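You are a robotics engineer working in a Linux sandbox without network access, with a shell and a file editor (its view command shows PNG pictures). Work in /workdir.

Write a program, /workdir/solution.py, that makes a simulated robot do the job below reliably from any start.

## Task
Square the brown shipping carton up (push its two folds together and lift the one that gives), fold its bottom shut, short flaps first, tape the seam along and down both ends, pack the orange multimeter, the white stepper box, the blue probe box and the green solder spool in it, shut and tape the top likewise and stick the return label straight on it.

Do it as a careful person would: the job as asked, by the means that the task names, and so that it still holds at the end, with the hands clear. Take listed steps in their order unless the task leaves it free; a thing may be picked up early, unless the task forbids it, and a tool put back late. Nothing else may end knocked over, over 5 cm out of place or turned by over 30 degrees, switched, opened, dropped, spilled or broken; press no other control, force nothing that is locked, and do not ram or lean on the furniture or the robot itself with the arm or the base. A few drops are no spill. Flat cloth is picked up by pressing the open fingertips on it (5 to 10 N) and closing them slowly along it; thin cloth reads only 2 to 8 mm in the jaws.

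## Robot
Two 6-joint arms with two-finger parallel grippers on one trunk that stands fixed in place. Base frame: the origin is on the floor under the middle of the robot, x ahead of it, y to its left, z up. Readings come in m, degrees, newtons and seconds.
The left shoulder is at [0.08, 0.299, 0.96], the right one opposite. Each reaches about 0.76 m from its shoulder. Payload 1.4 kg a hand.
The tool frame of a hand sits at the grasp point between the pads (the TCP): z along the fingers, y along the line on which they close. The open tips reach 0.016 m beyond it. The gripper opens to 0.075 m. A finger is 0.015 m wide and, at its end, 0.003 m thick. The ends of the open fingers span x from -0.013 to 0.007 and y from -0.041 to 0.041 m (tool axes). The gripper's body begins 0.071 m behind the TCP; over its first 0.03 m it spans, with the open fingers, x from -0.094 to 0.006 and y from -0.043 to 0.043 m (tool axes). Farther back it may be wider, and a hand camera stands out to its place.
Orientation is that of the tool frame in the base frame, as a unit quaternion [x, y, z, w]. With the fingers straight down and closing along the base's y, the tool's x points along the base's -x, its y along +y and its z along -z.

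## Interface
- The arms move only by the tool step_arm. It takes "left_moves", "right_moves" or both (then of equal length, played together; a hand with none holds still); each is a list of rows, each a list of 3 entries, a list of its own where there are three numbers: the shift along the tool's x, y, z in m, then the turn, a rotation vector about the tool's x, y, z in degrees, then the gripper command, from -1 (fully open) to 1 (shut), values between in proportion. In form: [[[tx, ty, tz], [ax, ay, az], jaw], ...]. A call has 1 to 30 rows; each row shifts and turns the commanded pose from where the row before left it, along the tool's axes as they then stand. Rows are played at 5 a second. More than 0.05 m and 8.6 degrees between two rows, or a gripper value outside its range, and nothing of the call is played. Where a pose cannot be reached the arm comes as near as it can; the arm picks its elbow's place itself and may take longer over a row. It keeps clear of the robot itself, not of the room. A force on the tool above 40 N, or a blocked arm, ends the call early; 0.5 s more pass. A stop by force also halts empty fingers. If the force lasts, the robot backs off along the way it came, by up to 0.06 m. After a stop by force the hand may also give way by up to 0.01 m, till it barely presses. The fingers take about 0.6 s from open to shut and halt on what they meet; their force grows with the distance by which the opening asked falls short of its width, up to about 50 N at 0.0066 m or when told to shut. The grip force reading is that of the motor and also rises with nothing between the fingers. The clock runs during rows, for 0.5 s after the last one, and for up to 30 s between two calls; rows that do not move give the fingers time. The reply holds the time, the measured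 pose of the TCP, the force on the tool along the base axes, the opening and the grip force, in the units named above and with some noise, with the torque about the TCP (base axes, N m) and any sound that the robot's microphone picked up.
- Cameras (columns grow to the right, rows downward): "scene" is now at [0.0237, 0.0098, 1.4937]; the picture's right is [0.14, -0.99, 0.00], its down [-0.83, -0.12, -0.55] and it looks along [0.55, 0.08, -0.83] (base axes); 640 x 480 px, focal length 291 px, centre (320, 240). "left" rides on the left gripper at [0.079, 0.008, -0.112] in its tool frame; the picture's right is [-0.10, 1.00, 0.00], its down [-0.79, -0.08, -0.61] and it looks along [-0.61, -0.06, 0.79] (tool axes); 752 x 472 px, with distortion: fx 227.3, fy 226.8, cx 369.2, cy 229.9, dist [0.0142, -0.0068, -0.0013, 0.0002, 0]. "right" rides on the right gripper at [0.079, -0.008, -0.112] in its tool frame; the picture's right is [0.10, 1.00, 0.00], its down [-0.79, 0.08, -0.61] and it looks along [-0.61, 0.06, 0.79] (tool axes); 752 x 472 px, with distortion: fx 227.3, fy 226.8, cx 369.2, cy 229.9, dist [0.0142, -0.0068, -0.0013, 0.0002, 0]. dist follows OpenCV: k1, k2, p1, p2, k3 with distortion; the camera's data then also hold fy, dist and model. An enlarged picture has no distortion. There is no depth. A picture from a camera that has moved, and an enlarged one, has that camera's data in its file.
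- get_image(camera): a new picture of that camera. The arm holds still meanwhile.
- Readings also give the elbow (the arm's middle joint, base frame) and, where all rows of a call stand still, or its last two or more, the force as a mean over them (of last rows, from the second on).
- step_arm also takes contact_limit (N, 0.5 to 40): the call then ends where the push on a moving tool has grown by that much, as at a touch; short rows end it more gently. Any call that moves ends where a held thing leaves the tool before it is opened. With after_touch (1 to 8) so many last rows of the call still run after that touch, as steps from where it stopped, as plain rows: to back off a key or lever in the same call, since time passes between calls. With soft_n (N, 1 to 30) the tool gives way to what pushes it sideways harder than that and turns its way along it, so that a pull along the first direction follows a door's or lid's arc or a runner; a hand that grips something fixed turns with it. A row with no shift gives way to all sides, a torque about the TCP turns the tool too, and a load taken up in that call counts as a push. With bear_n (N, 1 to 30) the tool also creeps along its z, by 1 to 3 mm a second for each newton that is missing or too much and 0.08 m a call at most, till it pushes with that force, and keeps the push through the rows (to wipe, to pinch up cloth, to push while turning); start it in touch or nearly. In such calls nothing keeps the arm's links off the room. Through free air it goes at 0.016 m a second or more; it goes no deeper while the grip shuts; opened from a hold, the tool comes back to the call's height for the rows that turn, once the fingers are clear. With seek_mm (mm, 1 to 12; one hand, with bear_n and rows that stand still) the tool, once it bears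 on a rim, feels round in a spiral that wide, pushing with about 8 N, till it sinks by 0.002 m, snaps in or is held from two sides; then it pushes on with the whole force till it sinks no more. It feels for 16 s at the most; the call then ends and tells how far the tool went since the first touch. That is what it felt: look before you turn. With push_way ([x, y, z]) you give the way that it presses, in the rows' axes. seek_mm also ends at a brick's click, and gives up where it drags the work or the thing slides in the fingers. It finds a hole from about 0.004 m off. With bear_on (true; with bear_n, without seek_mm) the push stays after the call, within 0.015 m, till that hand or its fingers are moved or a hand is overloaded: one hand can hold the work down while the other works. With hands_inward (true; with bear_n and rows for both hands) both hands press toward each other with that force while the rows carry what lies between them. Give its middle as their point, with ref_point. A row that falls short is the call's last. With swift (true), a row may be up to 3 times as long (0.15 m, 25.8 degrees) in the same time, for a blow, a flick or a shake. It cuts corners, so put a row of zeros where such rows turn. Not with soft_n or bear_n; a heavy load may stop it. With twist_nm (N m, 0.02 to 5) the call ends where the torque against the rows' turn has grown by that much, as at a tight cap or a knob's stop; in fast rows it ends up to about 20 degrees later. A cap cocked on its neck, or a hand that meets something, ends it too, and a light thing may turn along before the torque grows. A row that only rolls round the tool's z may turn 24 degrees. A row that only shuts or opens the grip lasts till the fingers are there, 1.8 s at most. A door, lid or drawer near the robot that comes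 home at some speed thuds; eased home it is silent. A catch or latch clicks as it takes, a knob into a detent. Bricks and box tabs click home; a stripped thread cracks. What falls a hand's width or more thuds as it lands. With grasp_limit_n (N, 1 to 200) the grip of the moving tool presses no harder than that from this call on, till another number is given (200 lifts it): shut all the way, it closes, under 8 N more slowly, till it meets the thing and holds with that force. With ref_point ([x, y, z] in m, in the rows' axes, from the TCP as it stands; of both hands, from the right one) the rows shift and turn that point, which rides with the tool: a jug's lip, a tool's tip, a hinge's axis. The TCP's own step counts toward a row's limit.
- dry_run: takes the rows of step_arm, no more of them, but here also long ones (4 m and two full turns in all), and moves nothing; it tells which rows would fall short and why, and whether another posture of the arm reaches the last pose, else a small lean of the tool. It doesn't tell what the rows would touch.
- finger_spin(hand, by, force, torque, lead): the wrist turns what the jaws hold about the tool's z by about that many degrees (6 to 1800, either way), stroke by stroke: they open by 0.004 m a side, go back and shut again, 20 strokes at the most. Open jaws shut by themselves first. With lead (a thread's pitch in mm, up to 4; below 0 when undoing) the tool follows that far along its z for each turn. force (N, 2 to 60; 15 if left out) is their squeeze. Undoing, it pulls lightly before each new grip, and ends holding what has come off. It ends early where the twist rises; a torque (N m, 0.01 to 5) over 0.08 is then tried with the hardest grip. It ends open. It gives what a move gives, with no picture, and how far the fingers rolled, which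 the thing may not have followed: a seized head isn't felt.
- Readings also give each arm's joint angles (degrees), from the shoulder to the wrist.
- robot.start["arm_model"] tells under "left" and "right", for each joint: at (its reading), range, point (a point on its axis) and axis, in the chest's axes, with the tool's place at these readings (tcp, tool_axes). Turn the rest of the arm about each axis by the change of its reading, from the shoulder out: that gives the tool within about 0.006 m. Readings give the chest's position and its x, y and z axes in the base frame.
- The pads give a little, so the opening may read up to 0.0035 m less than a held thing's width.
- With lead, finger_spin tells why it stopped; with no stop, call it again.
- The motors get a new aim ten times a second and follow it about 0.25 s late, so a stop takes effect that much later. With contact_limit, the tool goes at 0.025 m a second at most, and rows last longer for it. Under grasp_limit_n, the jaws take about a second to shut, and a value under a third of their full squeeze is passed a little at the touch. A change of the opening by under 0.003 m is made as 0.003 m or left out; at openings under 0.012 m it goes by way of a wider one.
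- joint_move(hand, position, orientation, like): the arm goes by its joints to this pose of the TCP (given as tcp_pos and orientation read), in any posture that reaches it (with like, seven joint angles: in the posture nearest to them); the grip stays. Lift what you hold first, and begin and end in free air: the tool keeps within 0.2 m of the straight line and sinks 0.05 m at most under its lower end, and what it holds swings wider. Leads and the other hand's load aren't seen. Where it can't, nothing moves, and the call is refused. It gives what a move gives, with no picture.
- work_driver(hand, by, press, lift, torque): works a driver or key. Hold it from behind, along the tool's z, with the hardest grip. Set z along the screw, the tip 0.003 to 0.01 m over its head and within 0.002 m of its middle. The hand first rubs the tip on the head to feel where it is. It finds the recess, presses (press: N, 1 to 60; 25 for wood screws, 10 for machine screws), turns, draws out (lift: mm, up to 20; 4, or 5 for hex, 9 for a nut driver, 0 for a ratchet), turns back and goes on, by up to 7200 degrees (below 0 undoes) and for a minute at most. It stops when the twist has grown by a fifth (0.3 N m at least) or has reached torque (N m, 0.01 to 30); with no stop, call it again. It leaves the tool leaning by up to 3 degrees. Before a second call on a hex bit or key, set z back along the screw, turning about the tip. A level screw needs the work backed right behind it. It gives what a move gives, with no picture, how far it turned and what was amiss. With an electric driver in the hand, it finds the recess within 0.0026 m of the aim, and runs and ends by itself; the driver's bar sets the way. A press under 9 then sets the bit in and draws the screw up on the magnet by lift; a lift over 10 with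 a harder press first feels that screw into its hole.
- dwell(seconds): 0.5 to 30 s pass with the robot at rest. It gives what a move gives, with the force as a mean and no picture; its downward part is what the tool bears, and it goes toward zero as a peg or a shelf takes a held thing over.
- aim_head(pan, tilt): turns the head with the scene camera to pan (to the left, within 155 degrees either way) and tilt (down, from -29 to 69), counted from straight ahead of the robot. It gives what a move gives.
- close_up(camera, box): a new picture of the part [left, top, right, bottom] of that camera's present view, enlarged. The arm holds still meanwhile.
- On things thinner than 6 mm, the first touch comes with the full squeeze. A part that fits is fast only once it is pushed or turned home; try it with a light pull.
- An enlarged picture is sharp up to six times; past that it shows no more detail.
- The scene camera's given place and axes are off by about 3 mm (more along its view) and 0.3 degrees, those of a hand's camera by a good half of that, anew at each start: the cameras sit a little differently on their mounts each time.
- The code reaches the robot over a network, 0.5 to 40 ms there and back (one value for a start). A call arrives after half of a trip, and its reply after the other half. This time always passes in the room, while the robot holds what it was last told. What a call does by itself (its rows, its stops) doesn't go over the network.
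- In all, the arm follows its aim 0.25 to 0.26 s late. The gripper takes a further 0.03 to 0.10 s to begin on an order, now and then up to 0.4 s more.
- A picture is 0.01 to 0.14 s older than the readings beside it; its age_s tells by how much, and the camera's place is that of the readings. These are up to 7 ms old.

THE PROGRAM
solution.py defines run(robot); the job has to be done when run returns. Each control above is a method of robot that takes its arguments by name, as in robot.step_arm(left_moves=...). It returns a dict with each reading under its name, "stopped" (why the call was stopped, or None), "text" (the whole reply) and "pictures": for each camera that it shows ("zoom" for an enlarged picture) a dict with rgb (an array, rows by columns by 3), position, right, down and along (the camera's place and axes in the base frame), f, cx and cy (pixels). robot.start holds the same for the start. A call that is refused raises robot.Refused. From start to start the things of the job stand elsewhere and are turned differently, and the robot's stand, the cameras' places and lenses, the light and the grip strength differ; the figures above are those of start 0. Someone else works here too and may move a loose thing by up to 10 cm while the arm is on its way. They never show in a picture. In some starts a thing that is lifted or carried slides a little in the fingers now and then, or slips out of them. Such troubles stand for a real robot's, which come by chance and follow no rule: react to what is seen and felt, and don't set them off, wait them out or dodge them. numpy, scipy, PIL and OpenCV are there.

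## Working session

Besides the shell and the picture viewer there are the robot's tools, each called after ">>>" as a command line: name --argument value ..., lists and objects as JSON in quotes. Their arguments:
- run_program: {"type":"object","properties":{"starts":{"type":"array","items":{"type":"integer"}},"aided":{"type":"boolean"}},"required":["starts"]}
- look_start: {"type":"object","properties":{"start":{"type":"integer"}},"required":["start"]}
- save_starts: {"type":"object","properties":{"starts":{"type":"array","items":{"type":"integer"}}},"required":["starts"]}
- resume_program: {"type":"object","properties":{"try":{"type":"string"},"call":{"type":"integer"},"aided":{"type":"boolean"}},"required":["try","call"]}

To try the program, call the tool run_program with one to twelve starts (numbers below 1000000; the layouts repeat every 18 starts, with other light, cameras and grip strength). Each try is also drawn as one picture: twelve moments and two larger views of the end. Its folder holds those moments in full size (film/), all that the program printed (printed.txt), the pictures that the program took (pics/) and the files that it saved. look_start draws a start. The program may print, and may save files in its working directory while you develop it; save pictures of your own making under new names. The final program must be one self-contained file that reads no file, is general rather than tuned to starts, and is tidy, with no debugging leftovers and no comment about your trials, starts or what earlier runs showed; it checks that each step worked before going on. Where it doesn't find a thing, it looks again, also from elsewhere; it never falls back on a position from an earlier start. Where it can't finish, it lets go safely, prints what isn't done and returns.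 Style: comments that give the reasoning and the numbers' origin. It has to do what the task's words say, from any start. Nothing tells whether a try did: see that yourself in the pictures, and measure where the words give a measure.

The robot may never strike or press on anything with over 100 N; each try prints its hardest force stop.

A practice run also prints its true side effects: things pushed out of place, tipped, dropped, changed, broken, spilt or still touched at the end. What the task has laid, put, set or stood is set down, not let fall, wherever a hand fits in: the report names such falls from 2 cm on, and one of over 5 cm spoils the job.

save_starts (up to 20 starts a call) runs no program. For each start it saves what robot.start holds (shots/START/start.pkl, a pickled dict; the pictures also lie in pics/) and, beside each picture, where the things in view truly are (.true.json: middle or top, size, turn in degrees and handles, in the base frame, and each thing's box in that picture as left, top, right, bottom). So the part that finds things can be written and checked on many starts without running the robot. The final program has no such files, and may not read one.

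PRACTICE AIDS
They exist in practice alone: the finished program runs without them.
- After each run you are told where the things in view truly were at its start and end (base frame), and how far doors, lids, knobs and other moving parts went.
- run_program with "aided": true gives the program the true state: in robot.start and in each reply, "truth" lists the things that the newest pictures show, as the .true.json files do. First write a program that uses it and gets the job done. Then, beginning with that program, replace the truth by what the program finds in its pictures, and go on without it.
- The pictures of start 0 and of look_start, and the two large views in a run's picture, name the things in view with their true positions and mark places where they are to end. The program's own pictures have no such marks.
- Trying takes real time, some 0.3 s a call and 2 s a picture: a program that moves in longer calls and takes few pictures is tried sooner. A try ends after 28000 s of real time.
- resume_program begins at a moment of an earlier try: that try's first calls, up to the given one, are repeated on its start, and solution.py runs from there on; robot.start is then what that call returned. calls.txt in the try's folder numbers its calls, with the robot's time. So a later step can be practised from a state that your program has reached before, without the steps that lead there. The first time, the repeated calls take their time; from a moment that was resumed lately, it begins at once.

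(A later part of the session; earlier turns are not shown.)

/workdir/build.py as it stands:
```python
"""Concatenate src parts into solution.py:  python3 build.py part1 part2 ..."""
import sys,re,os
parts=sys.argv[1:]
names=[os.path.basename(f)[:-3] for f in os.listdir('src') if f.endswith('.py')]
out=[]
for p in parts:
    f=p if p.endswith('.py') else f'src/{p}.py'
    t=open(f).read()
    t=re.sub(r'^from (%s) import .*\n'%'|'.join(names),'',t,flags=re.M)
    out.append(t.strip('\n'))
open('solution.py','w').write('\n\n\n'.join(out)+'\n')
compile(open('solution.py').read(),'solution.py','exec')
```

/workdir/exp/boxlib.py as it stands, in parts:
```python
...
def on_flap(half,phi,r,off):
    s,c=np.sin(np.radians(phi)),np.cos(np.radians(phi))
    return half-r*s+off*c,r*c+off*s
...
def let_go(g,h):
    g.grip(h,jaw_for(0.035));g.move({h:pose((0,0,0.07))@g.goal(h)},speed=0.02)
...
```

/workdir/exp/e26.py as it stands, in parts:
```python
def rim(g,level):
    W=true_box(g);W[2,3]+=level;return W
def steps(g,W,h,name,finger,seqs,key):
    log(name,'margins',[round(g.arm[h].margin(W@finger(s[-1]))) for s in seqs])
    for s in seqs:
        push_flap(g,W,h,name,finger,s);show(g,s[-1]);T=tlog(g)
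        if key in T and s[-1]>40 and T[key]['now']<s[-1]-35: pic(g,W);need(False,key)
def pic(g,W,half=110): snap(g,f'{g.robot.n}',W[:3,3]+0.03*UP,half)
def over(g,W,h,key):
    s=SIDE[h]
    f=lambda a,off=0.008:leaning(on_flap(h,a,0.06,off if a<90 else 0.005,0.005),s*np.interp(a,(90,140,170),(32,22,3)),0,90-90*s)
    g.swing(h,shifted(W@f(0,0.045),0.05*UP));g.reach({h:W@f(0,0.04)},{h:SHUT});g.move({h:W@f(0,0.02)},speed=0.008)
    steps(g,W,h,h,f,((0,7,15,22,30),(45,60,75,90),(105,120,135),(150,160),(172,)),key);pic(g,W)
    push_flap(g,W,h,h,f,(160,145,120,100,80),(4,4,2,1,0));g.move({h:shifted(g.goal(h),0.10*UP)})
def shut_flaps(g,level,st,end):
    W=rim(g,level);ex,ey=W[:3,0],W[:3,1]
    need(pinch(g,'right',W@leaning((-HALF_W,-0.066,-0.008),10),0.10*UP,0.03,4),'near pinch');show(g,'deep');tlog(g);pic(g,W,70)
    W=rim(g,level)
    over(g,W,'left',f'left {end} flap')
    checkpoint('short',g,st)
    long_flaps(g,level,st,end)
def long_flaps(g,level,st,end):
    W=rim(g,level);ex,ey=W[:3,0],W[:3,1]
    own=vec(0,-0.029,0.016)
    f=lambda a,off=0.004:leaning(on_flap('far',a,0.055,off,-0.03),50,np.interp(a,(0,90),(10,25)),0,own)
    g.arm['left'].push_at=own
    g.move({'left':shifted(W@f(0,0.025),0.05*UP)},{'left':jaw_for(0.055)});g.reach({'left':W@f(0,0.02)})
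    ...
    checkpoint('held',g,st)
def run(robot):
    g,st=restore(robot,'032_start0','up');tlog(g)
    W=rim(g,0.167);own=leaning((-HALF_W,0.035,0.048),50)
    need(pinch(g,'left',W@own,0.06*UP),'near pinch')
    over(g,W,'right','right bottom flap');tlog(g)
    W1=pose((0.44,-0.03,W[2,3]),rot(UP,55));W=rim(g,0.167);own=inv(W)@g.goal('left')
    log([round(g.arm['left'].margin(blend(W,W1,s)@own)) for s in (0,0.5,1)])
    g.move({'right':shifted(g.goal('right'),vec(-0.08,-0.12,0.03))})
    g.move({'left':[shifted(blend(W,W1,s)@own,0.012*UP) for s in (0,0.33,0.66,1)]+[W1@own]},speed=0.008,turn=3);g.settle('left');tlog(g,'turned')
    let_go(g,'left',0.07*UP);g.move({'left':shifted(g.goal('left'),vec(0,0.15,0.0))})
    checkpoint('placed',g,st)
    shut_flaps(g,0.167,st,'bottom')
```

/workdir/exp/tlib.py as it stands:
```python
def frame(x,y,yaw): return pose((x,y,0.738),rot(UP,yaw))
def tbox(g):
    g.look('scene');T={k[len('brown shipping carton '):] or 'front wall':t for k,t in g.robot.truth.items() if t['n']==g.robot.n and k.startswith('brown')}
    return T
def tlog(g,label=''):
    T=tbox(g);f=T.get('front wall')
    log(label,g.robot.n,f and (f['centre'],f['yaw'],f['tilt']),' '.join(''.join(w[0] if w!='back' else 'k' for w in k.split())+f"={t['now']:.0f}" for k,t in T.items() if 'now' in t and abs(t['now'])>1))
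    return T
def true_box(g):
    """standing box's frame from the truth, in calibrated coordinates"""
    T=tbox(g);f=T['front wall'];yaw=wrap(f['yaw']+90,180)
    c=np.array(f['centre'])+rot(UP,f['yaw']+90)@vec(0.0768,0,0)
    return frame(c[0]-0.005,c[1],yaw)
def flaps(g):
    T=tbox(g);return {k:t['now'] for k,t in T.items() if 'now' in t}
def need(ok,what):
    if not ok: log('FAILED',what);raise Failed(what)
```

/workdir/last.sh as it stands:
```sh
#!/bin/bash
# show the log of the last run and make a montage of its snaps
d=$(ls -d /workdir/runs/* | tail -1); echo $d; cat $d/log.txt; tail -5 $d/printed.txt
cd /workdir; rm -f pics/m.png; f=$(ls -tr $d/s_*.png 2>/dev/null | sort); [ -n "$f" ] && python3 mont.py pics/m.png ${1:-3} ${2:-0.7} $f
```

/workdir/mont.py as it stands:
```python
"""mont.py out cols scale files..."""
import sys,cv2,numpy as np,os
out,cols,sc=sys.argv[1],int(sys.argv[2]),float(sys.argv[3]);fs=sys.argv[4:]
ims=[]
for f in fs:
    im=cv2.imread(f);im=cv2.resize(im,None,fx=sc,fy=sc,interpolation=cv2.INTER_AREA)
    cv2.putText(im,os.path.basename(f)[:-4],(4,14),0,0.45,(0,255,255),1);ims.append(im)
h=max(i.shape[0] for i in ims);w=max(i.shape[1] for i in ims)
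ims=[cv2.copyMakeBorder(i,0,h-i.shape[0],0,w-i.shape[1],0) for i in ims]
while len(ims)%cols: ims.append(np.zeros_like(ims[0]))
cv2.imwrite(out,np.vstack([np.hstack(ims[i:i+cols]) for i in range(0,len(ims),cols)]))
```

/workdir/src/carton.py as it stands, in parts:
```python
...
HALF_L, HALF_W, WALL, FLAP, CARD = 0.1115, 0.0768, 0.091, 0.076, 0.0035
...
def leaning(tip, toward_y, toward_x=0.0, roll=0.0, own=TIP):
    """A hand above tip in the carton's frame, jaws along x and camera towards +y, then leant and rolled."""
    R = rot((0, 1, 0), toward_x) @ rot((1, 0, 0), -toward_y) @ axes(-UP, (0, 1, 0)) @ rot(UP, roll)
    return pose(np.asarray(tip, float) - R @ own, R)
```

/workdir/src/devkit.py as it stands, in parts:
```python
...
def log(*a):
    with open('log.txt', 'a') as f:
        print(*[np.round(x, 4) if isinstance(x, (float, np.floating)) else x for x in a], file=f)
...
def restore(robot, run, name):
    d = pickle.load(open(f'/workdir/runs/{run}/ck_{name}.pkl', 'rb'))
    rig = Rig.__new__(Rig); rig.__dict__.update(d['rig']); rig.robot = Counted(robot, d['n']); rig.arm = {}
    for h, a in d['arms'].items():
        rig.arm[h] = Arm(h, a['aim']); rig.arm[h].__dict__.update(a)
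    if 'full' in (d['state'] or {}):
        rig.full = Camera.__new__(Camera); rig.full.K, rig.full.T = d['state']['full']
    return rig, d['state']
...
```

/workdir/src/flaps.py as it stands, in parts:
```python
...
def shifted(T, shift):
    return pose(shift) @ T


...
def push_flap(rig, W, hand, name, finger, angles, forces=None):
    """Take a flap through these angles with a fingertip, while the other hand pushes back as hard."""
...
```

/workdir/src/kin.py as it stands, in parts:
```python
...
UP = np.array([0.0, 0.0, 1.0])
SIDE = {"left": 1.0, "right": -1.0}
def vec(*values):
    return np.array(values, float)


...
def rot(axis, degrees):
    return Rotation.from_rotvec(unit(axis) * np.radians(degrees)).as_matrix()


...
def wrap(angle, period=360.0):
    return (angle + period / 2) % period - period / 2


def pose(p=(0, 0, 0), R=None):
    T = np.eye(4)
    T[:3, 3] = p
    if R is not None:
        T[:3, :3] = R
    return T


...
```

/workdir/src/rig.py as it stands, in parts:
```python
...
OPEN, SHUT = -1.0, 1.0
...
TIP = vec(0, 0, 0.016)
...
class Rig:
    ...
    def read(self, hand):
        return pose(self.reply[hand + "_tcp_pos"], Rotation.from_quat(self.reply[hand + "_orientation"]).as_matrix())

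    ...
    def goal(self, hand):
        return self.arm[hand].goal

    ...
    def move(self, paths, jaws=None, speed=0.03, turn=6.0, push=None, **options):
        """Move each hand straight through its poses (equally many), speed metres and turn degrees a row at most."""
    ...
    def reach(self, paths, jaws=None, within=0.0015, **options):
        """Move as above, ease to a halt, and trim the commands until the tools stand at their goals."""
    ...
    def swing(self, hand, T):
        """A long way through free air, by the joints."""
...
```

>>> resume_program --try "032_start0" --call 158 --aided true

```text
start 0: the program crashed; ended at 171 s after 19 calls; force stops 0; side effects: pc carton front bottom is still touched; pc carton right bottom is still touched; picture: runs/049_start0/film.png
truly, at the start (base frame, m): brown shipping carton middle [0.487, 0.125, 0.742], turned -90.0 degrees; orange multimeter middle [0.372, 0.333, 0.755], turned 164.0 degrees; brown shipping carton inside top [0.447, 0.125, 0.818], turned -90.0 degrees; white stepper box middle [0.362, 0.445, 0.759], turned -40.0 degrees; blue probe box middle [0.495, 0.316, 0.752], turned -167.0 degrees; green solder spool middle [0.492, -0.36, 0.754], turned -75.0 degrees; return label middle [0.597, 0.36, 0.815], turned -90.0 degrees; brown shipping carton back bottom flap middle [0.403, -0.025, 0.751], turned to 0.0 degrees (shut 90.0, open 0.0); brown shipping carton left bottom flap middle [0.407, 0.16, 0.748], turned to 0.0 degrees (shut 90.0, open 0.0); brown shipping carton front bottom flap middle [0.403, 0.125, 0.742], turned to 0.0 degrees (shut 90.0, open 0.0); brown shipping carton back wall middle [0.487, -0.025, 0.751], turned to 178.0 degrees (shut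 90.0, open 0.0); brown shipping carton left wall middle [0.487, 0.16, 0.748], turned to 2.0 degrees (shut 90.0, open 0.0); brown shipping carton left top flap middle [0.567, 0.16, 0.748], turned to 0.0 degrees (shut 90.0, open 0.0); brown shipping carton back top flap middle [0.571, -0.025, 0.751], turned to 0.0 degrees (shut 90.0, open 0.0); white sleeve middle [0.399, 0.586, 0.762], turned 90.0 degrees; label feeder middle [0.623, 0.36, 0.777], turned -90.0 degrees
truly, at the end (base frame, m): brown shipping carton middle [0.363, 0.042, 0.861], turned -89.0 degrees; orange multimeter middle [0.372, 0.333, 0.755], turned 164.0 degrees; brown shipping carton inside top [0.44, 0.043, 0.901], turned -89.0 degrees; white stepper box middle [0.362, 0.445, 0.759], turned -40.0 degrees; blue probe box middle [0.495, 0.316, 0.752], turned -167.0 degrees; green solder spool middle [0.492, -0.36, 0.754], turned -75.0 degrees; return label middle [0.597, 0.36, 0.815], turned -90.0 degrees; brown shipping carton right bottom flap middle [0.429, -0.026, 0.941], turned to 8.7 degrees (shut 90.0, open 0.0); brown shipping carton front bottom flap middle [0.362, 0.042, 0.945], turned to -2.4 degrees (shut 90.0, open 0.0); brown shipping carton right wall middle [0.432, -0.031, 0.861], turned to 120.0 degrees (shut 90.0, open 0.0); brown shipping carton left bottom flap middle [0.428, 0.192, 0.941], turned to 0.0 degrees (shut 90.0, open 0.0); brown shipping carton back bottom flap middle [0.496, 0.119, 0.945], turned to 0.4 degrees (shut 90.0, open 0.0); brown shipping carton right top flap middle [0.432, -0.031, 0.781], turned to -0.0 degrees (shut 90.0, open 0.0); brown shipping carton left wall middle [0.427, 0.192, 0.861], turned to 120.0 degrees (shut 90.0, open 0.0); brown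 shipping carton back wall middle [0.496, 0.119, 0.861], turned to 60.0 degrees (shut 90.0, open 0.0); brown shipping carton front top flap middle [0.364, 0.042, 0.778], turned to 0.7 degrees (shut 90.0, open 0.0)
truly, parts that move: brown shipping carton back bottom flap turns from 90 (shut) to 0 (open) degrees: 0 at the start, 0 to 0.4 on the way, 0.4 at the end; brown shipping carton left bottom flap turns from 90 (shut) to 0 (open) degrees: 0 at the start, 0 to 0 on the way, 0 at the end; brown shipping carton front bottom flap turns from 90 (shut) to 0 (open) degrees: 0 at the start, -2.4 to 0.3 on the way, -2.4 at the end; brown shipping carton back wall turns from 90 (shut) to 0 (open) degrees: 178 at the start, 60 to 178 on the way, 60 at the end; brown shipping carton left wall turns from 90 (shut) to 0 (open) degrees: 2 at the start, 2 to 120 on the way, 120 at the end; brown shipping carton left top flap turns from 90 (shut) to 0 (open) degrees: 0 at the start, 0 to 0 on the way, 0 at the end; brown shipping carton back top flap turns from 90 (shut) to 0 (open) degrees: 0 at the start, 0 to 0 on the way, 0 at the end; brown shipping carton right bottom flap turns from 90 (shut) to 0 (open) degrees: -0 at the start, -0 to 8.7 on the way, 8.7 at the end
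Traceback (most recent call last):
  File "solution.py", line 724, in run
    over(g,W,'right','right bottom flap');tlog(g)
    ~~~~^^^^^^^^^^^^^^^^^^^^^^^^^^^^^^^^^
  File "solution.py", line 689, in over
    steps(g,W,h,h,f,((0,7,15,22,30),(45,60,75,90),(105,120,135),(150,160),(172,)),key);pic(g,W)
    ~~~~~^^^^^^^^^^^^^^^^^^^^^^^^^^^^^^^^^^^^^^^^^^^^^^^^^^^^^^^^^^^^^^^^^^^^^^^^^^^^^
  File "solution.py", line 683, in steps
    if key in T and s[-1]>40 and T[key]['now']<s[-1]-35: pic(g,W);need(False,key)
                                                                  ~~~~^^^^^^^^^^^
  File "solution.py", line 674, in need
    if not ok: log('FAILED',what);raise Failed(what)
                                  ^^^^^^^^^^^^^^^^^^
<run_path>.Failed: right bottom flap
```

```bash
cd /workdir && ./last.sh 3 0.7 | cut -c1-200
```

```text
/workdir/runs/049_start0
 159 ([0.359, 0.038, 0.861], -90.0, 90) 
right margins [25, 37, 37, 29, 24]
30 [173] l: p[0.3544 0.0857 0.9632] miss[ 0.4  0.5 -0.1] F[3.4 1.1 1. ] w0.0025 r: p[ 0.437  -0.0534  0.9684] miss[ 1.2  5.5 -2.1] F[-8.7 -6.7 -3.6] w0.0
 174 ([0.357, 0.039, 0.862], -89.0, 90) lw=108 rbf=6 kw=72 rw=108 ftf=1
90 [175] l: p[0.3579 0.0892 0.9629] miss[ 3.9  4.  -0.4] F[4.6 0.3 1.8] w0.0027 r: p[ 0.4468 -0.0399  0.9259] miss[ 11.  -17.9   6.3] F[ 3.8 -6.5 10.9] w0.0
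 176 ([0.363, 0.042, 0.861], -89.0, 90) fbf=-2 lw=120 rbf=9 kw=60 rw=120
FAILED right bottom flap
                                                                  ~~~~^^^^^^^^^^^
  File "solution.py", line 674, in need
    if not ok: log('FAILED',what);raise Failed(what)
                                  ^^^^^^^^^^^^^^^^^^
<run_path>.Failed: right bottom flap
```

View /workdir/pics/m.png

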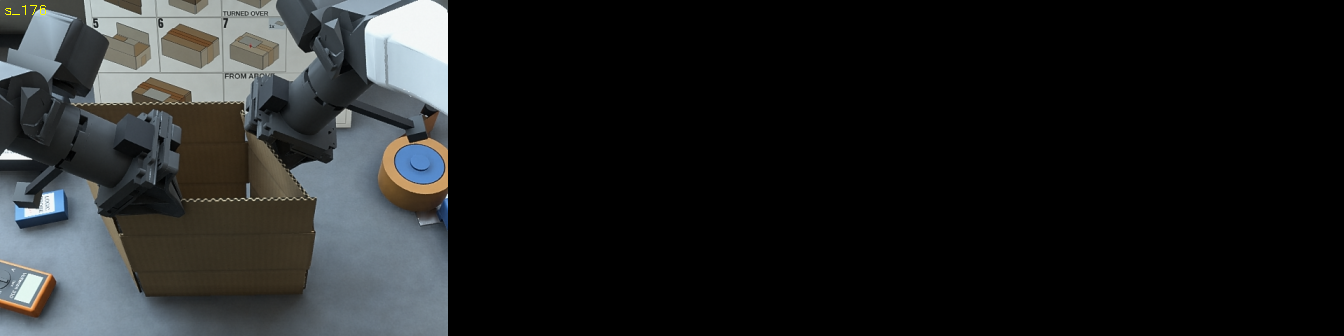

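```bash
cd /workdir && python3 - <<'E'
t=open('exp/e26.py').read()
t=t.replace("""def over(g,W,h,key):
    s=SIDE[h]
    f=lambda a,off=0.008:leaning(on_flap(h,a,0.06,off if a<90 else 0.005,0.005),s*np.interp(a,(90,140,170),(32,22,3)),0,90-90*s)
    g.swing(h,shifted(W@f(0,0.045),0.05*UP));g.reach({h:W@f(0,0.04)},{h:SHUT});g.move({h:W@f(0,0.02)},speed=0.008)""",
"""def over(g,W,h,key,x0=0.005):
    s=SIDE[h]
    f=lambda a,off=0.008:leaning(on_flap(h,a,0.06,off if a<90 else 0.005,np.interp(a,(55,110),(x0,0.0))),s*np.interp(a,(90,140,170),(32,22,3)),np.interp(a,(55,110),(-150*x0,0)),90-90*s)
    g.swing(h,shifted(W@f(0,0.035),0.05*UP));g.reach({h:W@f(0,0.03)},{h:SHUT});g.move({h:W@f(0,0.015)},speed=0.008)""")
t=t.replace("over(g,W,'right','right bottom flap')","over(g,W,'right','right bottom flap',-0.054)")
open('exp/e26.py','w').write(t)
E
python3 build.py kin rig calib body carton flaps devkit exp/tlib.py exp/e26.py
```

```text
(no output)
```

>>> resume_program --try "032_start0" --call 158 --aided true

```text
start 0: the program crashed; ended at 174 s after 22 calls; force stops 0; side effects: pc carton right bottom is still touched; pc carton front bottom is still touched; picture: runs/050_start0/film.png
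truly, at the start (base frame, m): brown shipping carton middle [0.487, 0.125, 0.742], turned -90.0 degrees; orange multimeter middle [0.372, 0.333, 0.755], turned 164.0 degrees; brown shipping carton inside top [0.447, 0.125, 0.818], turned -90.0 degrees; white stepper box middle [0.362, 0.445, 0.759], turned -40.0 degrees; blue probe box middle [0.495, 0.316, 0.752], turned -167.0 degrees; green solder spool middle [0.492, -0.36, 0.754], turned -75.0 degrees; return label middle [0.597, 0.36, 0.815], turned -90.0 degrees; brown shipping carton back bottom flap middle [0.403, -0.025, 0.751], turned to 0.0 degrees (shut 90.0, open 0.0); brown shipping carton left bottom flap middle [0.407, 0.16, 0.748], turned to 0.0 degrees (shut 90.0, open 0.0); brown shipping carton front bottom flap middle [0.403, 0.125, 0.742], turned to 0.0 degrees (shut 90.0, open 0.0); brown shipping carton back wall middle [0.487, -0.025, 0.751], turned to 178.0 degrees (shut 90.0, open 0.0); brown shipping carton left wall middle [0.487, 0.16, 0.748], turned to 2.0 degrees (shut 90.0, open 0.0); brown shipping carton left top flap middle [0.567, 0.16, 0.748], turned to 0.0 degrees (shut 90.0, open 0.0); brown shipping carton back top flap middle [0.571, -0.025, 0.751], turned to 0.0 degrees (shut 90.0, open 0.0); white sleeve middle [0.399, 0.586, 0.762], turned 90.0 degrees; label feeder middle [0.623, 0.36, 0.777], turned -90.0 degrees
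truly, at the end (base frame, m): brown shipping carton middle [0.379, 0.047, 0.86], turned -88.0 degrees; orange multimeter middle [0.372, 0.333, 0.755], turned 164.0 degrees; brown shipping carton inside top [0.456, 0.05, 0.9], turned -88.0 degrees; white stepper box middle [0.362, 0.445, 0.759], turned -40.0 degrees; blue probe box middle [0.495, 0.316, 0.752], turned -167.0 degrees; green solder spool middle [0.492, -0.36, 0.754], turned -75.0 degrees; return label middle [0.597, 0.36, 0.815], turned -90.0 degrees; brown shipping carton front bottom flap middle [0.376, 0.047, 0.944], turned to -4.6 degrees (shut 90.0, open 0.0); brown shipping carton right bottom flap middle [0.462, -0.037, 0.918], turned to 66.0 degrees (shut 90.0, open 0.0); brown shipping carton left bottom flap middle [0.452, 0.152, 0.941], turned to 0.0 degrees (shut 90.0, open 0.0); brown shipping carton right wall middle [0.46, -0.071, 0.861], turned to 82.7 degrees (shut 90.0, open 0.0); brown shipping carton left wall middle [0.452, 0.152, 0.861], turned to 82.7 degrees (shut 90.0, open 0.0); brown shipping carton back bottom flap middle [0.54, 0.034, 0.944], turned to -11.7 degrees (shut 90.0, open 0.0); brown shipping carton back wall middle [0.532, 0.034, 0.861], turned to 97.3 degrees (shut 90.0, open 0.0); brown shipping carton right top flap middle [0.46, -0.071, 0.781], turned to -0.0 degrees (shut 90.0, open 0.0); brown shipping carton front top flap middle [0.372, 0.047, 0.777], turned to -11.0 degrees (shut 90.0, open 0.0)
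truly, parts that move: brown shipping carton back bottom flap turns from 90 (shut) to 0 (open) degrees: 0 at the start, -11.7 to 0.4 on the way, -11.7 at the end; brown shipping carton left bottom flap turns from 90 (shut) to 0 (open) degrees: 0 at the start, 0 to 0 on the way, 0 at the end; brown shipping carton front bottom flap turns from 90 (shut) to 0 (open) degrees: 0 at the start, -4.6 to 0.3 on the way, -4.6 at the end; brown shipping carton back wall turns from 90 (shut) to 0 (open) degrees: 178 at the start, 97.1 to 178 on the way, 97.3 at the end; brown shipping carton left wall turns from 90 (shut) to 0 (open) degrees: 2 at the start, 2 to 82.9 on the way, 82.7 at the end; brown shipping carton left top flap turns from 90 (shut) to 0 (open) degrees: 0 at the start, 0 to 0 on the way, 0 at the end; brown shipping carton back top flap turns from 90 (shut) to 0 (open) degrees: 0 at the start, 0 to 0 on the way, 0 at the end; brown shipping carton right bottom flap turns from 90 (shut) to 0 (open) degrees: -0 at the start, -0 to 66 on the way, 66 at the end
Traceback (most recent call last):
  File "solution.py", line 724, in run
    over(g,W,'right','right bottom flap',-0.054);tlog(g)
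    ~~~~^^^^^^^^^^^^^^^^^^^^^^^^^^^^^^^^^^^^^^^^
  File "solution.py", line 689, in over
    steps(g,W,h,h,f,((0,7,15,22,30),(45,60,75,90),(105,120,135),(150,160),(172,)),key);pic(g,W)
    ~~~~~^^^^^^^^^^^^^^^^^^^^^^^^^^^^^^^^^^^^^^^^^^^^^^^^^^^^^^^^^^^^^^^^^^^^^^^^^^^^^
  File "solution.py", line 683, in steps
    if key in T and s[-1]>40 and T[key]['now']<s[-1]-35: pic(g,W);need(False,key)
                                                                  ~~~~^^^^^^^^^^^
  File "solution.py", line 674, in need
    if not ok: log('FAILED',what);raise Failed(what)
                                  ^^^^^^^^^^^^^^^^^^
<run_path>.Failed: right bottom flap
```

```bash
cd /workdir && ./last.sh 3 0.7 | cut -c1-200
```

```text
/workdir/runs/050_start0
 159 ([0.359, 0.038, 0.861], -90.0, 90) 
right margins [22, 37, 38, 29, 25]
30 [174] l: p[0.3563 0.0868 0.9639] miss[2.3 1.5 0.6] F[7.6 1.8 2.8] w0.0025 r: p[ 0.3755 -0.0654  0.9666] miss[-3.2 -6.5 -3.8] F[-8.3 -9.8 -1.2] w0.0
 175 ([0.36, 0.04, 0.861], -89.0, 90) lw=82 rbf=18 kw=98 rw=82
90 [176] l: p[0.3608 0.0881 0.9638] miss[6.8 2.8 0.5] F[ 6.3 -0.1 -0.6] w0.0025 r: p[ 0.3842 -0.0337  0.9367] miss[-27.7 -11.7  17.1] F[-6.4 -4.9 15.8] w0.0
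 177 ([0.367, 0.042, 0.861], -89.0, 90) fbf=-2 kbf=-9 lw=83 rbf=62 kw=97 rw=83 ftf=-4
135 [178] l: p[0.3696 0.0939 0.9625] miss[15.6  8.6 -0.8] F[ 5.  -1.7  0.2] w0.0027 r: p[ 0.3988 -0.0282  0.9287] miss[-32.    5.6  51.9] F[-2.8 -2.3 27.8] w0.0
 179 ([0.379, 0.047, 0.86], -88.0, 90) fbf=-4 kbf=-12 lw=83 rbf=66 kw=97 rw=83 ftf=-11
FAILED right bottom flap
                                                                  ~~~~^^^^^^^^^^^
  File "solution.py", line 674, in need
    if not ok: log('FAILED',what);raise Failed(what)
                                  ^^^^^^^^^^^^^^^^^^
<run_path>.Failed: right bottom flap
```

View /workdir/pics/m.png

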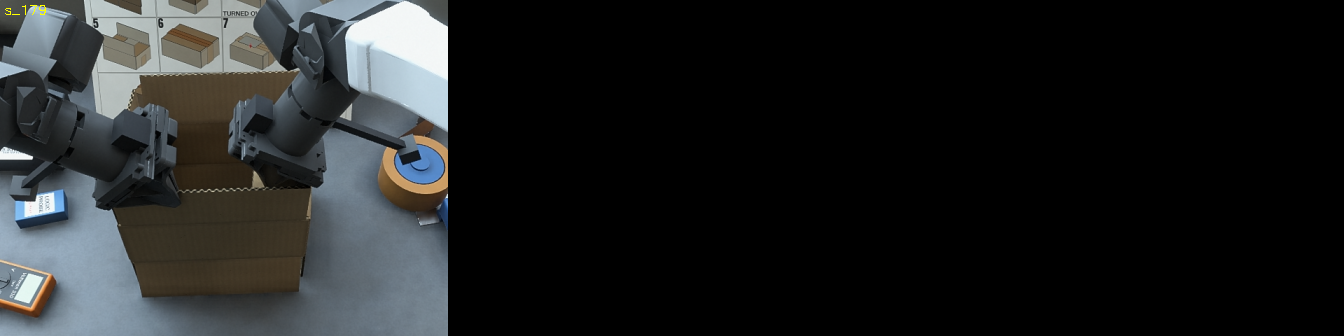

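```bash
cd /workdir && python3 - <<'E'
t=open('exp/e26.py').read()
t=t.replace("np.interp(a,(55,110),(x0,0.0))","x0").replace("np.interp(a,(55,110),(-150*x0,0))","-300*x0").replace("-0.054)","-0.04)").replace("def run(robot):","def run0(robot):")
t+='''def run(robot):
    try: run0(robot)
    except Failed: pass
'''
open('exp/e26.py','w').write(t)
E
cat >> src/devkit.py <<'E'
def run(robot):
    try: trial(robot)
    except Failed as e: log('Failed:', e)
E
sed -i 's/def run0(robot)/def trial(robot)/; /^def run(robot):/,$d' exp/e26.py
python3 build.py kin rig calib body carton flaps devkit exp/tlib.py exp/e26.py
```

```text
(no output)
```

>>> resume_program --try "032_start0" --call 158 --aided true

```text
start 0: the program ran to its end; ended at 170 s after 18 calls; force stops 0; side effects: pc carton right bottom is still touched; pc carton front bottom is still touched; picture: runs/051_start0/film.png
truly, at the start (base frame, m): brown shipping carton middle [0.487, 0.125, 0.742], turned -90.0 degrees; orange multimeter middle [0.372, 0.333, 0.755], turned 164.0 degrees; brown shipping carton inside top [0.447, 0.125, 0.818], turned -90.0 degrees; white stepper box middle [0.362, 0.445, 0.759], turned -40.0 degrees; blue probe box middle [0.495, 0.316, 0.752], turned -167.0 degrees; green solder spool middle [0.492, -0.36, 0.754], turned -75.0 degrees; return label middle [0.597, 0.36, 0.815], turned -90.0 degrees; brown shipping carton back bottom flap middle [0.403, -0.025, 0.751], turned to 0.0 degrees (shut 90.0, open 0.0); brown shipping carton left bottom flap middle [0.407, 0.16, 0.748], turned to 0.0 degrees (shut 90.0, open 0.0); brown shipping carton front bottom flap middle [0.403, 0.125, 0.742], turned to 0.0 degrees (shut 90.0, open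 0.0); brown shipping carton back wall middle [0.487, -0.025, 0.751], turned to 178.0 degrees (shut 90.0, open 0.0); brown shipping carton left wall middle [0.487, 0.16, 0.748], turned to 2.0 degrees (shut 90.0, open 0.0); brown shipping carton left top flap middle [0.567, 0.16, 0.748], turned to 0.0 degrees (shut 90.0, open 0.0); brown shipping carton back top flap middle [0.571, -0.025, 0.751], turned to 0.0 degrees (shut 90.0, open 0.0); white sleeve middle [0.399, 0.586, 0.762], turned 90.0 degrees; label feeder middle [0.623, 0.36, 0.777], turned -90.0 degrees
truly, at the end (base frame, m): brown shipping carton middle [0.361, 0.044, 0.861], turned -90.0 degrees; orange multimeter middle [0.372, 0.333, 0.755], turned 164.0 degrees; brown shipping carton inside top [0.437, 0.044, 0.901], turned -90.0 degrees; white stepper box middle [0.362, 0.445, 0.759], turned -40.0 degrees; blue probe box middle [0.495, 0.316, 0.752], turned -167.0 degrees; green solder spool middle [0.492, -0.36, 0.754], turned -75.0 degrees; return label middle [0.597, 0.36, 0.815], turned -90.0 degrees; brown shipping carton right bottom flap middle [0.433, -0.037, 0.94], turned to 14.4 degrees (shut 90.0, open 0.0); brown shipping carton front bottom flap middle [0.359, 0.044, 0.945], turned to -1.8 degrees (shut 90.0, open 0.0); brown shipping carton right wall middle [0.436, -0.046, 0.861], turned to 106.3 degrees (shut 90.0, open 0.0); brown shipping carton left bottom flap middle [0.433, 0.177, 0.941], turned to 0.0 degrees (shut 90.0, open 0.0); brown shipping carton back bottom flap middle [0.508, 0.087, 0.945], turned to 0.4 degrees (shut 90.0, open 0.0); brown shipping carton right top flap middle [0.435, -0.046, 0.781], turned to -0.0 degrees (shut 90.0, open 0.0); brown shipping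 carton left wall middle [0.433, 0.177, 0.861], turned to 106.3 degrees (shut 90.0, open 0.0); brown shipping carton back wall middle [0.508, 0.087, 0.861], turned to 73.7 degrees (shut 90.0, open 0.0); brown shipping carton front top flap middle [0.361, 0.044, 0.778], turned to 0.7 degrees (shut 90.0, open 0.0)
truly, parts that move: brown shipping carton back bottom flap turns from 90 (shut) to 0 (open) degrees: 0 at the start, 0 to 0.4 on the way, 0.4 at the end; brown shipping carton left bottom flap turns from 90 (shut) to 0 (open) degrees: 0 at the start, 0 to 0 on the way, 0 at the end; brown shipping carton front bottom flap turns from 90 (shut) to 0 (open) degrees: 0 at the start, -1.8 to 0.3 on the way, -1.8 at the end; brown shipping carton back wall turns from 90 (shut) to 0 (open) degrees: 178 at the start, 73.7 to 178 on the way, 73.7 at the end; brown shipping carton left wall turns from 90 (shut) to 0 (open) degrees: 2 at the start, 2 to 106.3 on the way, 106.3 at the end; brown shipping carton left top flap turns from 90 (shut) to 0 (open) degrees: 0 at the start, 0 to 0 on the way, 0 at the end; brown shipping carton back top flap turns from 90 (shut) to 0 (open) degrees: 0 at the start, 0 to 0 on the way, 0 at the end; brown shipping carton right bottom flap turns from 90 (shut) to 0 (open) degrees: -0 at the start, -0 to 14.4 on the way, 14.4 at the end
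```

```bash
cd /workdir && ./last.sh 3 0.7 | cut -c1-200
```

```text
/workdir/runs/051_start0
 159 ([0.359, 0.038, 0.861], -90.0, 90) 
right margins [15, 28, 27, 18, 14]
30 [172] l: p[0.3549 0.0858 0.9628] miss[ 0.9  0.6 -0.4] F[4.7 1.  1. ] w0.0025 r: p[ 0.4013 -0.0616  0.9674] miss[ 7.7 -2.7 -2.8] F[-6.7 -7.9 -3.2] w0.0
 173 ([0.358, 0.039, 0.861], -90.0, 90) lw=106 rbf=11 kw=74 rw=106 ftf=1
90 [174] l: p[0.3557 0.0911 0.9625] miss[ 1.7  5.9 -0.8] F[-0.1  4.2  0.1] w0.0027 r: p[ 0.4109 -0.0584  0.9262] miss[ 17.3 -36.5   6.9] F[  2.7 -12.6  12.7] w0.0
 175 ([0.361, 0.044, 0.861], -90.0, 90) fbf=-2 lw=106 rbf=14 kw=74 rw=106
FAILED right bottom flap
Failed: right bottom flap
```

View /workdir/pics/m.png

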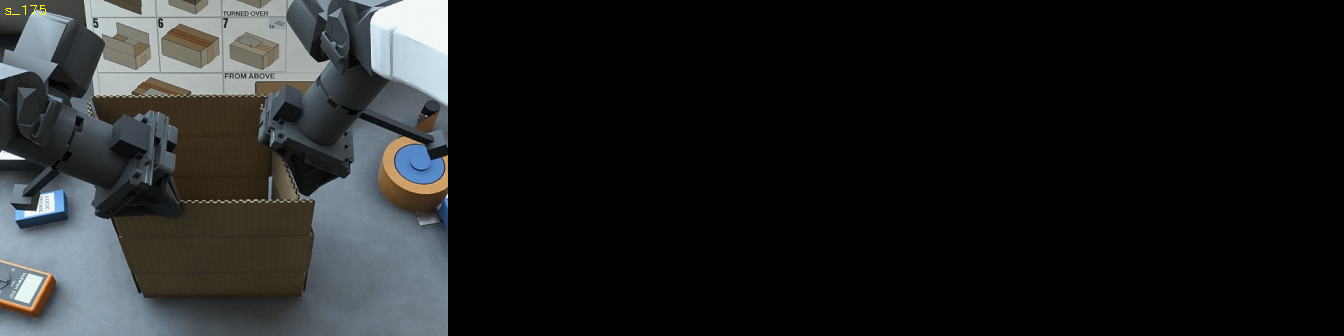

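```bash
cd /workdir && python3 - <<'E'
t=open('exp/e26.py').read()
t=t[:t.index('def trial')]
t=t.replace("""    W=true_box(g);W[2,3]+=level;return W""","""    T=tbox(g);f=T['front wall'];a=[t['now'] if k!='back wall' else 180-t['now'] for k,t in T.items() if k.endswith(' wall') and 'now' in t]
    a=np.radians(a[0] if a else 90);c=np.array(f['centre'])+rot(UP,f['yaw']+90)@vec(np.sin(a),-np.cos(a),0)*HALF_W
    return pose((c[0]-0.005,c[1],0.738+level),rot(UP,wrap(f['yaw']+90-50,180)+50))""")
t=t.replace("""def shut_flaps(g,level,st,end):
""","""def shut_flaps(g,level,st,end):
    W=rim(g,level)
    stop=lambda out:W@leaning((0,HALF_L+0.002+out,-0.022),55,0,0,vec(-0.008,0,0.016))
    g.arm['left'].push_at=TIP
    f=lambda a,off=0.008:leaning(on_flap('right',a,0.06,off,0.012),15,np.interp(a,(0,60,90,125),(-35,-30,-20,-18)))
    g.move({'left':[shifted(stop(0.04),0.14*UP),stop(0.03)]},{'left':OPEN});g.reach({'left':stop(0.005)})
    g.swing('right',shifted(W@f(0,0.035),0.05*UP));g.reach({'right':W@f(0,0.025)},{'right':SHUT});tlog(g)
    g.move({'left':stop(0),'right':W@f(0,0.008)},speed=0.005)
    steps(g,W,'right','right',f,((0,7,15,22,30),(45,60),(75,90),(105,125)),f'right {end} flap');pic(g,W)
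    push_flap(g,W,'right','right',f,(100,75,55),(2,0,0));g.move({'right':shifted(g.goal('right'),0.08*UP)})
    g.move({'left':[stop(0.03),shifted(stop(0.05),0.1*UP)]});tlog(g)
""")
t+='''def trial(robot):
    g,st=restore(robot,'048_start0','placed');tlog(g)
    let_go(g,'left',0.09*UP);tlog(g)
    shut_flaps(g,0.167,st,'bottom')
'''
open('exp/e26.py','w').write(t)
E
python3 build.py kin rig calib body carton flaps devkit exp/tlib.py exp/e26.py
```

```text
(no output)
```

>>> resume_program --try "048_start0" --call 171 --aided true

```text
start 0: the program ran to its end; ended at 190 s after 22 calls; force stops 0; side effects: pc carton back is still touched; pc carton right bottom is still touched; picture: runs/052_start0/film.png
truly, at the start (base frame, m): brown shipping carton middle [0.487, 0.125, 0.742], turned -90.0 degrees; orange multimeter middle [0.372, 0.333, 0.755], turned 164.0 degrees; brown shipping carton inside top [0.447, 0.125, 0.818], turned -90.0 degrees; white stepper box middle [0.362, 0.445, 0.759], turned -40.0 degrees; blue probe box middle [0.495, 0.316, 0.752], turned -167.0 degrees; green solder spool middle [0.492, -0.36, 0.754], turned -75.0 degrees; return label middle [0.597, 0.36, 0.815], turned -90.0 degrees; brown shipping carton back bottom flap middle [0.403, -0.025, 0.751], turned to 0.0 degrees (shut 90.0, open 0.0); brown shipping carton left bottom flap middle [0.407, 0.16, 0.748], turned to 0.0 degrees (shut 90.0, open 0.0); brown shipping carton front bottom flap middle [0.403, 0.125, 0.742], turned to 0.0 degrees (shut 90.0, open 0.0); brown shipping carton back wall middle [0.487, -0.025, 0.751], turned to 178.0 degrees (shut 90.0, open 0.0); brown shipping carton left wall middle [0.487, 0.16, 0.748],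 turned to 2.0 degrees (shut 90.0, open 0.0); brown shipping carton left top flap middle [0.567, 0.16, 0.748], turned to 0.0 degrees (shut 90.0, open 0.0); brown shipping carton back top flap middle [0.571, -0.025, 0.751], turned to 0.0 degrees (shut 90.0, open 0.0); white sleeve middle [0.399, 0.586, 0.762], turned 90.0 degrees; label feeder middle [0.623, 0.36, 0.777], turned -90.0 degrees
truly, at the end (base frame, m): brown shipping carton middle [0.327, -0.118, 0.861], turned 5.0 degrees; orange multimeter middle [0.372, 0.333, 0.755], turned 164.0 degrees; white stepper box middle [0.362, 0.445, 0.759], turned -40.0 degrees; blue probe box middle [0.495, 0.316, 0.752], turned -167.0 degrees; green solder spool middle [0.492, -0.36, 0.754], turned -75.0 degrees; return label middle [0.597, 0.36, 0.815], turned -90.0 degrees; brown shipping carton right bottom flap middle [0.485, -0.05, 0.941], turned to 4.4 degrees (shut 90.0, open 0.0); brown shipping carton back bottom flap middle [0.425, 0.0, 0.945], turned to -2.1 degrees (shut 90.0, open 0.0); brown shipping carton right wall middle [0.487, -0.051, 0.861], turned to 43.5 degrees (shut 90.0, open 0.0); brown shipping carton back wall middle [0.425, -0.002, 0.861], turned to 136.5 degrees (shut 90.0, open 0.0); brown shipping carton left wall middle [0.265, -0.069, 0.861], turned to 43.5 degrees (shut 90.0, open 0.0); brown shipping carton left bottom flap middle [0.265, -0.069, 0.941], turned to 0.0 degrees (shut 90.0, open 0.0); brown shipping carton back top flap middle [0.425, -0.002, 0.778], turned to 0.3 degrees (shut 90.0, open 0.0); brown shipping carton front bottom flap middle [0.327, -0.118, 0.945], turned to 0.3 degrees (shut 90.0, open 0.0); brown shipping carton right top flap middle [0.487, -0.051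, 0.782], turned to -0.0 degrees (shut 90.0, open 0.0); brown shipping carton left top flap middle [0.265, -0.069, 0.782], turned to 0.0 degrees (shut 90.0, open 0.0)
truly, parts that move: brown shipping carton back bottom flap turns from 90 (shut) to 0 (open) degrees: 0 at the start, -3.7 to 0.4 on the way, -2.1 at the end; brown shipping carton left bottom flap turns from 90 (shut) to 0 (open) degrees: 0 at the start, 0 to 0 on the way, 0 at the end; brown shipping carton front bottom flap turns from 90 (shut) to 0 (open) degrees: 0 at the start, 0 to 0.3 on the way, 0.3 at the end; brown shipping carton back wall turns from 90 (shut) to 0 (open) degrees: 178 at the start, 97.9 to 178 on the way, 136.5 at the end; brown shipping carton left wall turns from 90 (shut) to 0 (open) degrees: 2 at the start, 2 to 82.1 on the way, 43.5 at the end; brown shipping carton left top flap turns from 90 (shut) to 0 (open) degrees: 0 at the start, 0 to 0 on the way, 0 at the end; brown shipping carton back top flap turns from 90 (shut) to 0 (open) degrees: 0 at the start, 0 to 1 on the way, 0.3 at the end; brown shipping carton right bottom flap turns from 90 (shut) to 0 (open) degrees: -0 at the start, -0 to 9.4 on the way, 4.4 at the end
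```

```bash
cd /workdir && ./last.sh 3 0.7 | cut -c1-200
```

```text
/workdir/runs/052_start0
 172 ([0.389, -0.085, 0.862], -35.0, 90) kw=103 lw=77 rw=77
 176 ([0.389, -0.086, 0.861], -35.0, 90) kw=103 lw=77 rw=77
 187 ([0.391, -0.09, 0.861], -34.0, 90) kw=103 lw=77 rw=77 ftf=1
right margins [54, 54, 46, 49]
30 [189] l: p[0.3407 0.0356 0.8953] miss[ 7.2 -5.2  9.7] F[-6.1  4.6  1.2] w0.075 r: p[ 0.5058 -0.0766  0.9704] miss[-6.3  3.1  0.5] F[11.9  0.5  4.2] w0.0
 190 ([0.352, -0.13, 0.861], -3.0, 90) kbf=-4 kw=127 lw=53 rbf=9 rw=53
60 [191] l: p[0.3406 0.0354 0.8945] miss[ 7.2 -5.4  8.9] F[-4.6  4.   0.3] w0.075 r: p[ 0.4837 -0.0665  0.947 ] miss[-8.3 -1.6 -4.3] F[5.5 0.2 2.3] w0.0
 192 ([0.327, -0.118, 0.861], 5.0, 90) kbf=-2 kw=136 lw=44 rbf=4 rw=44
FAILED right bottom flap
Failed: right bottom flap
```

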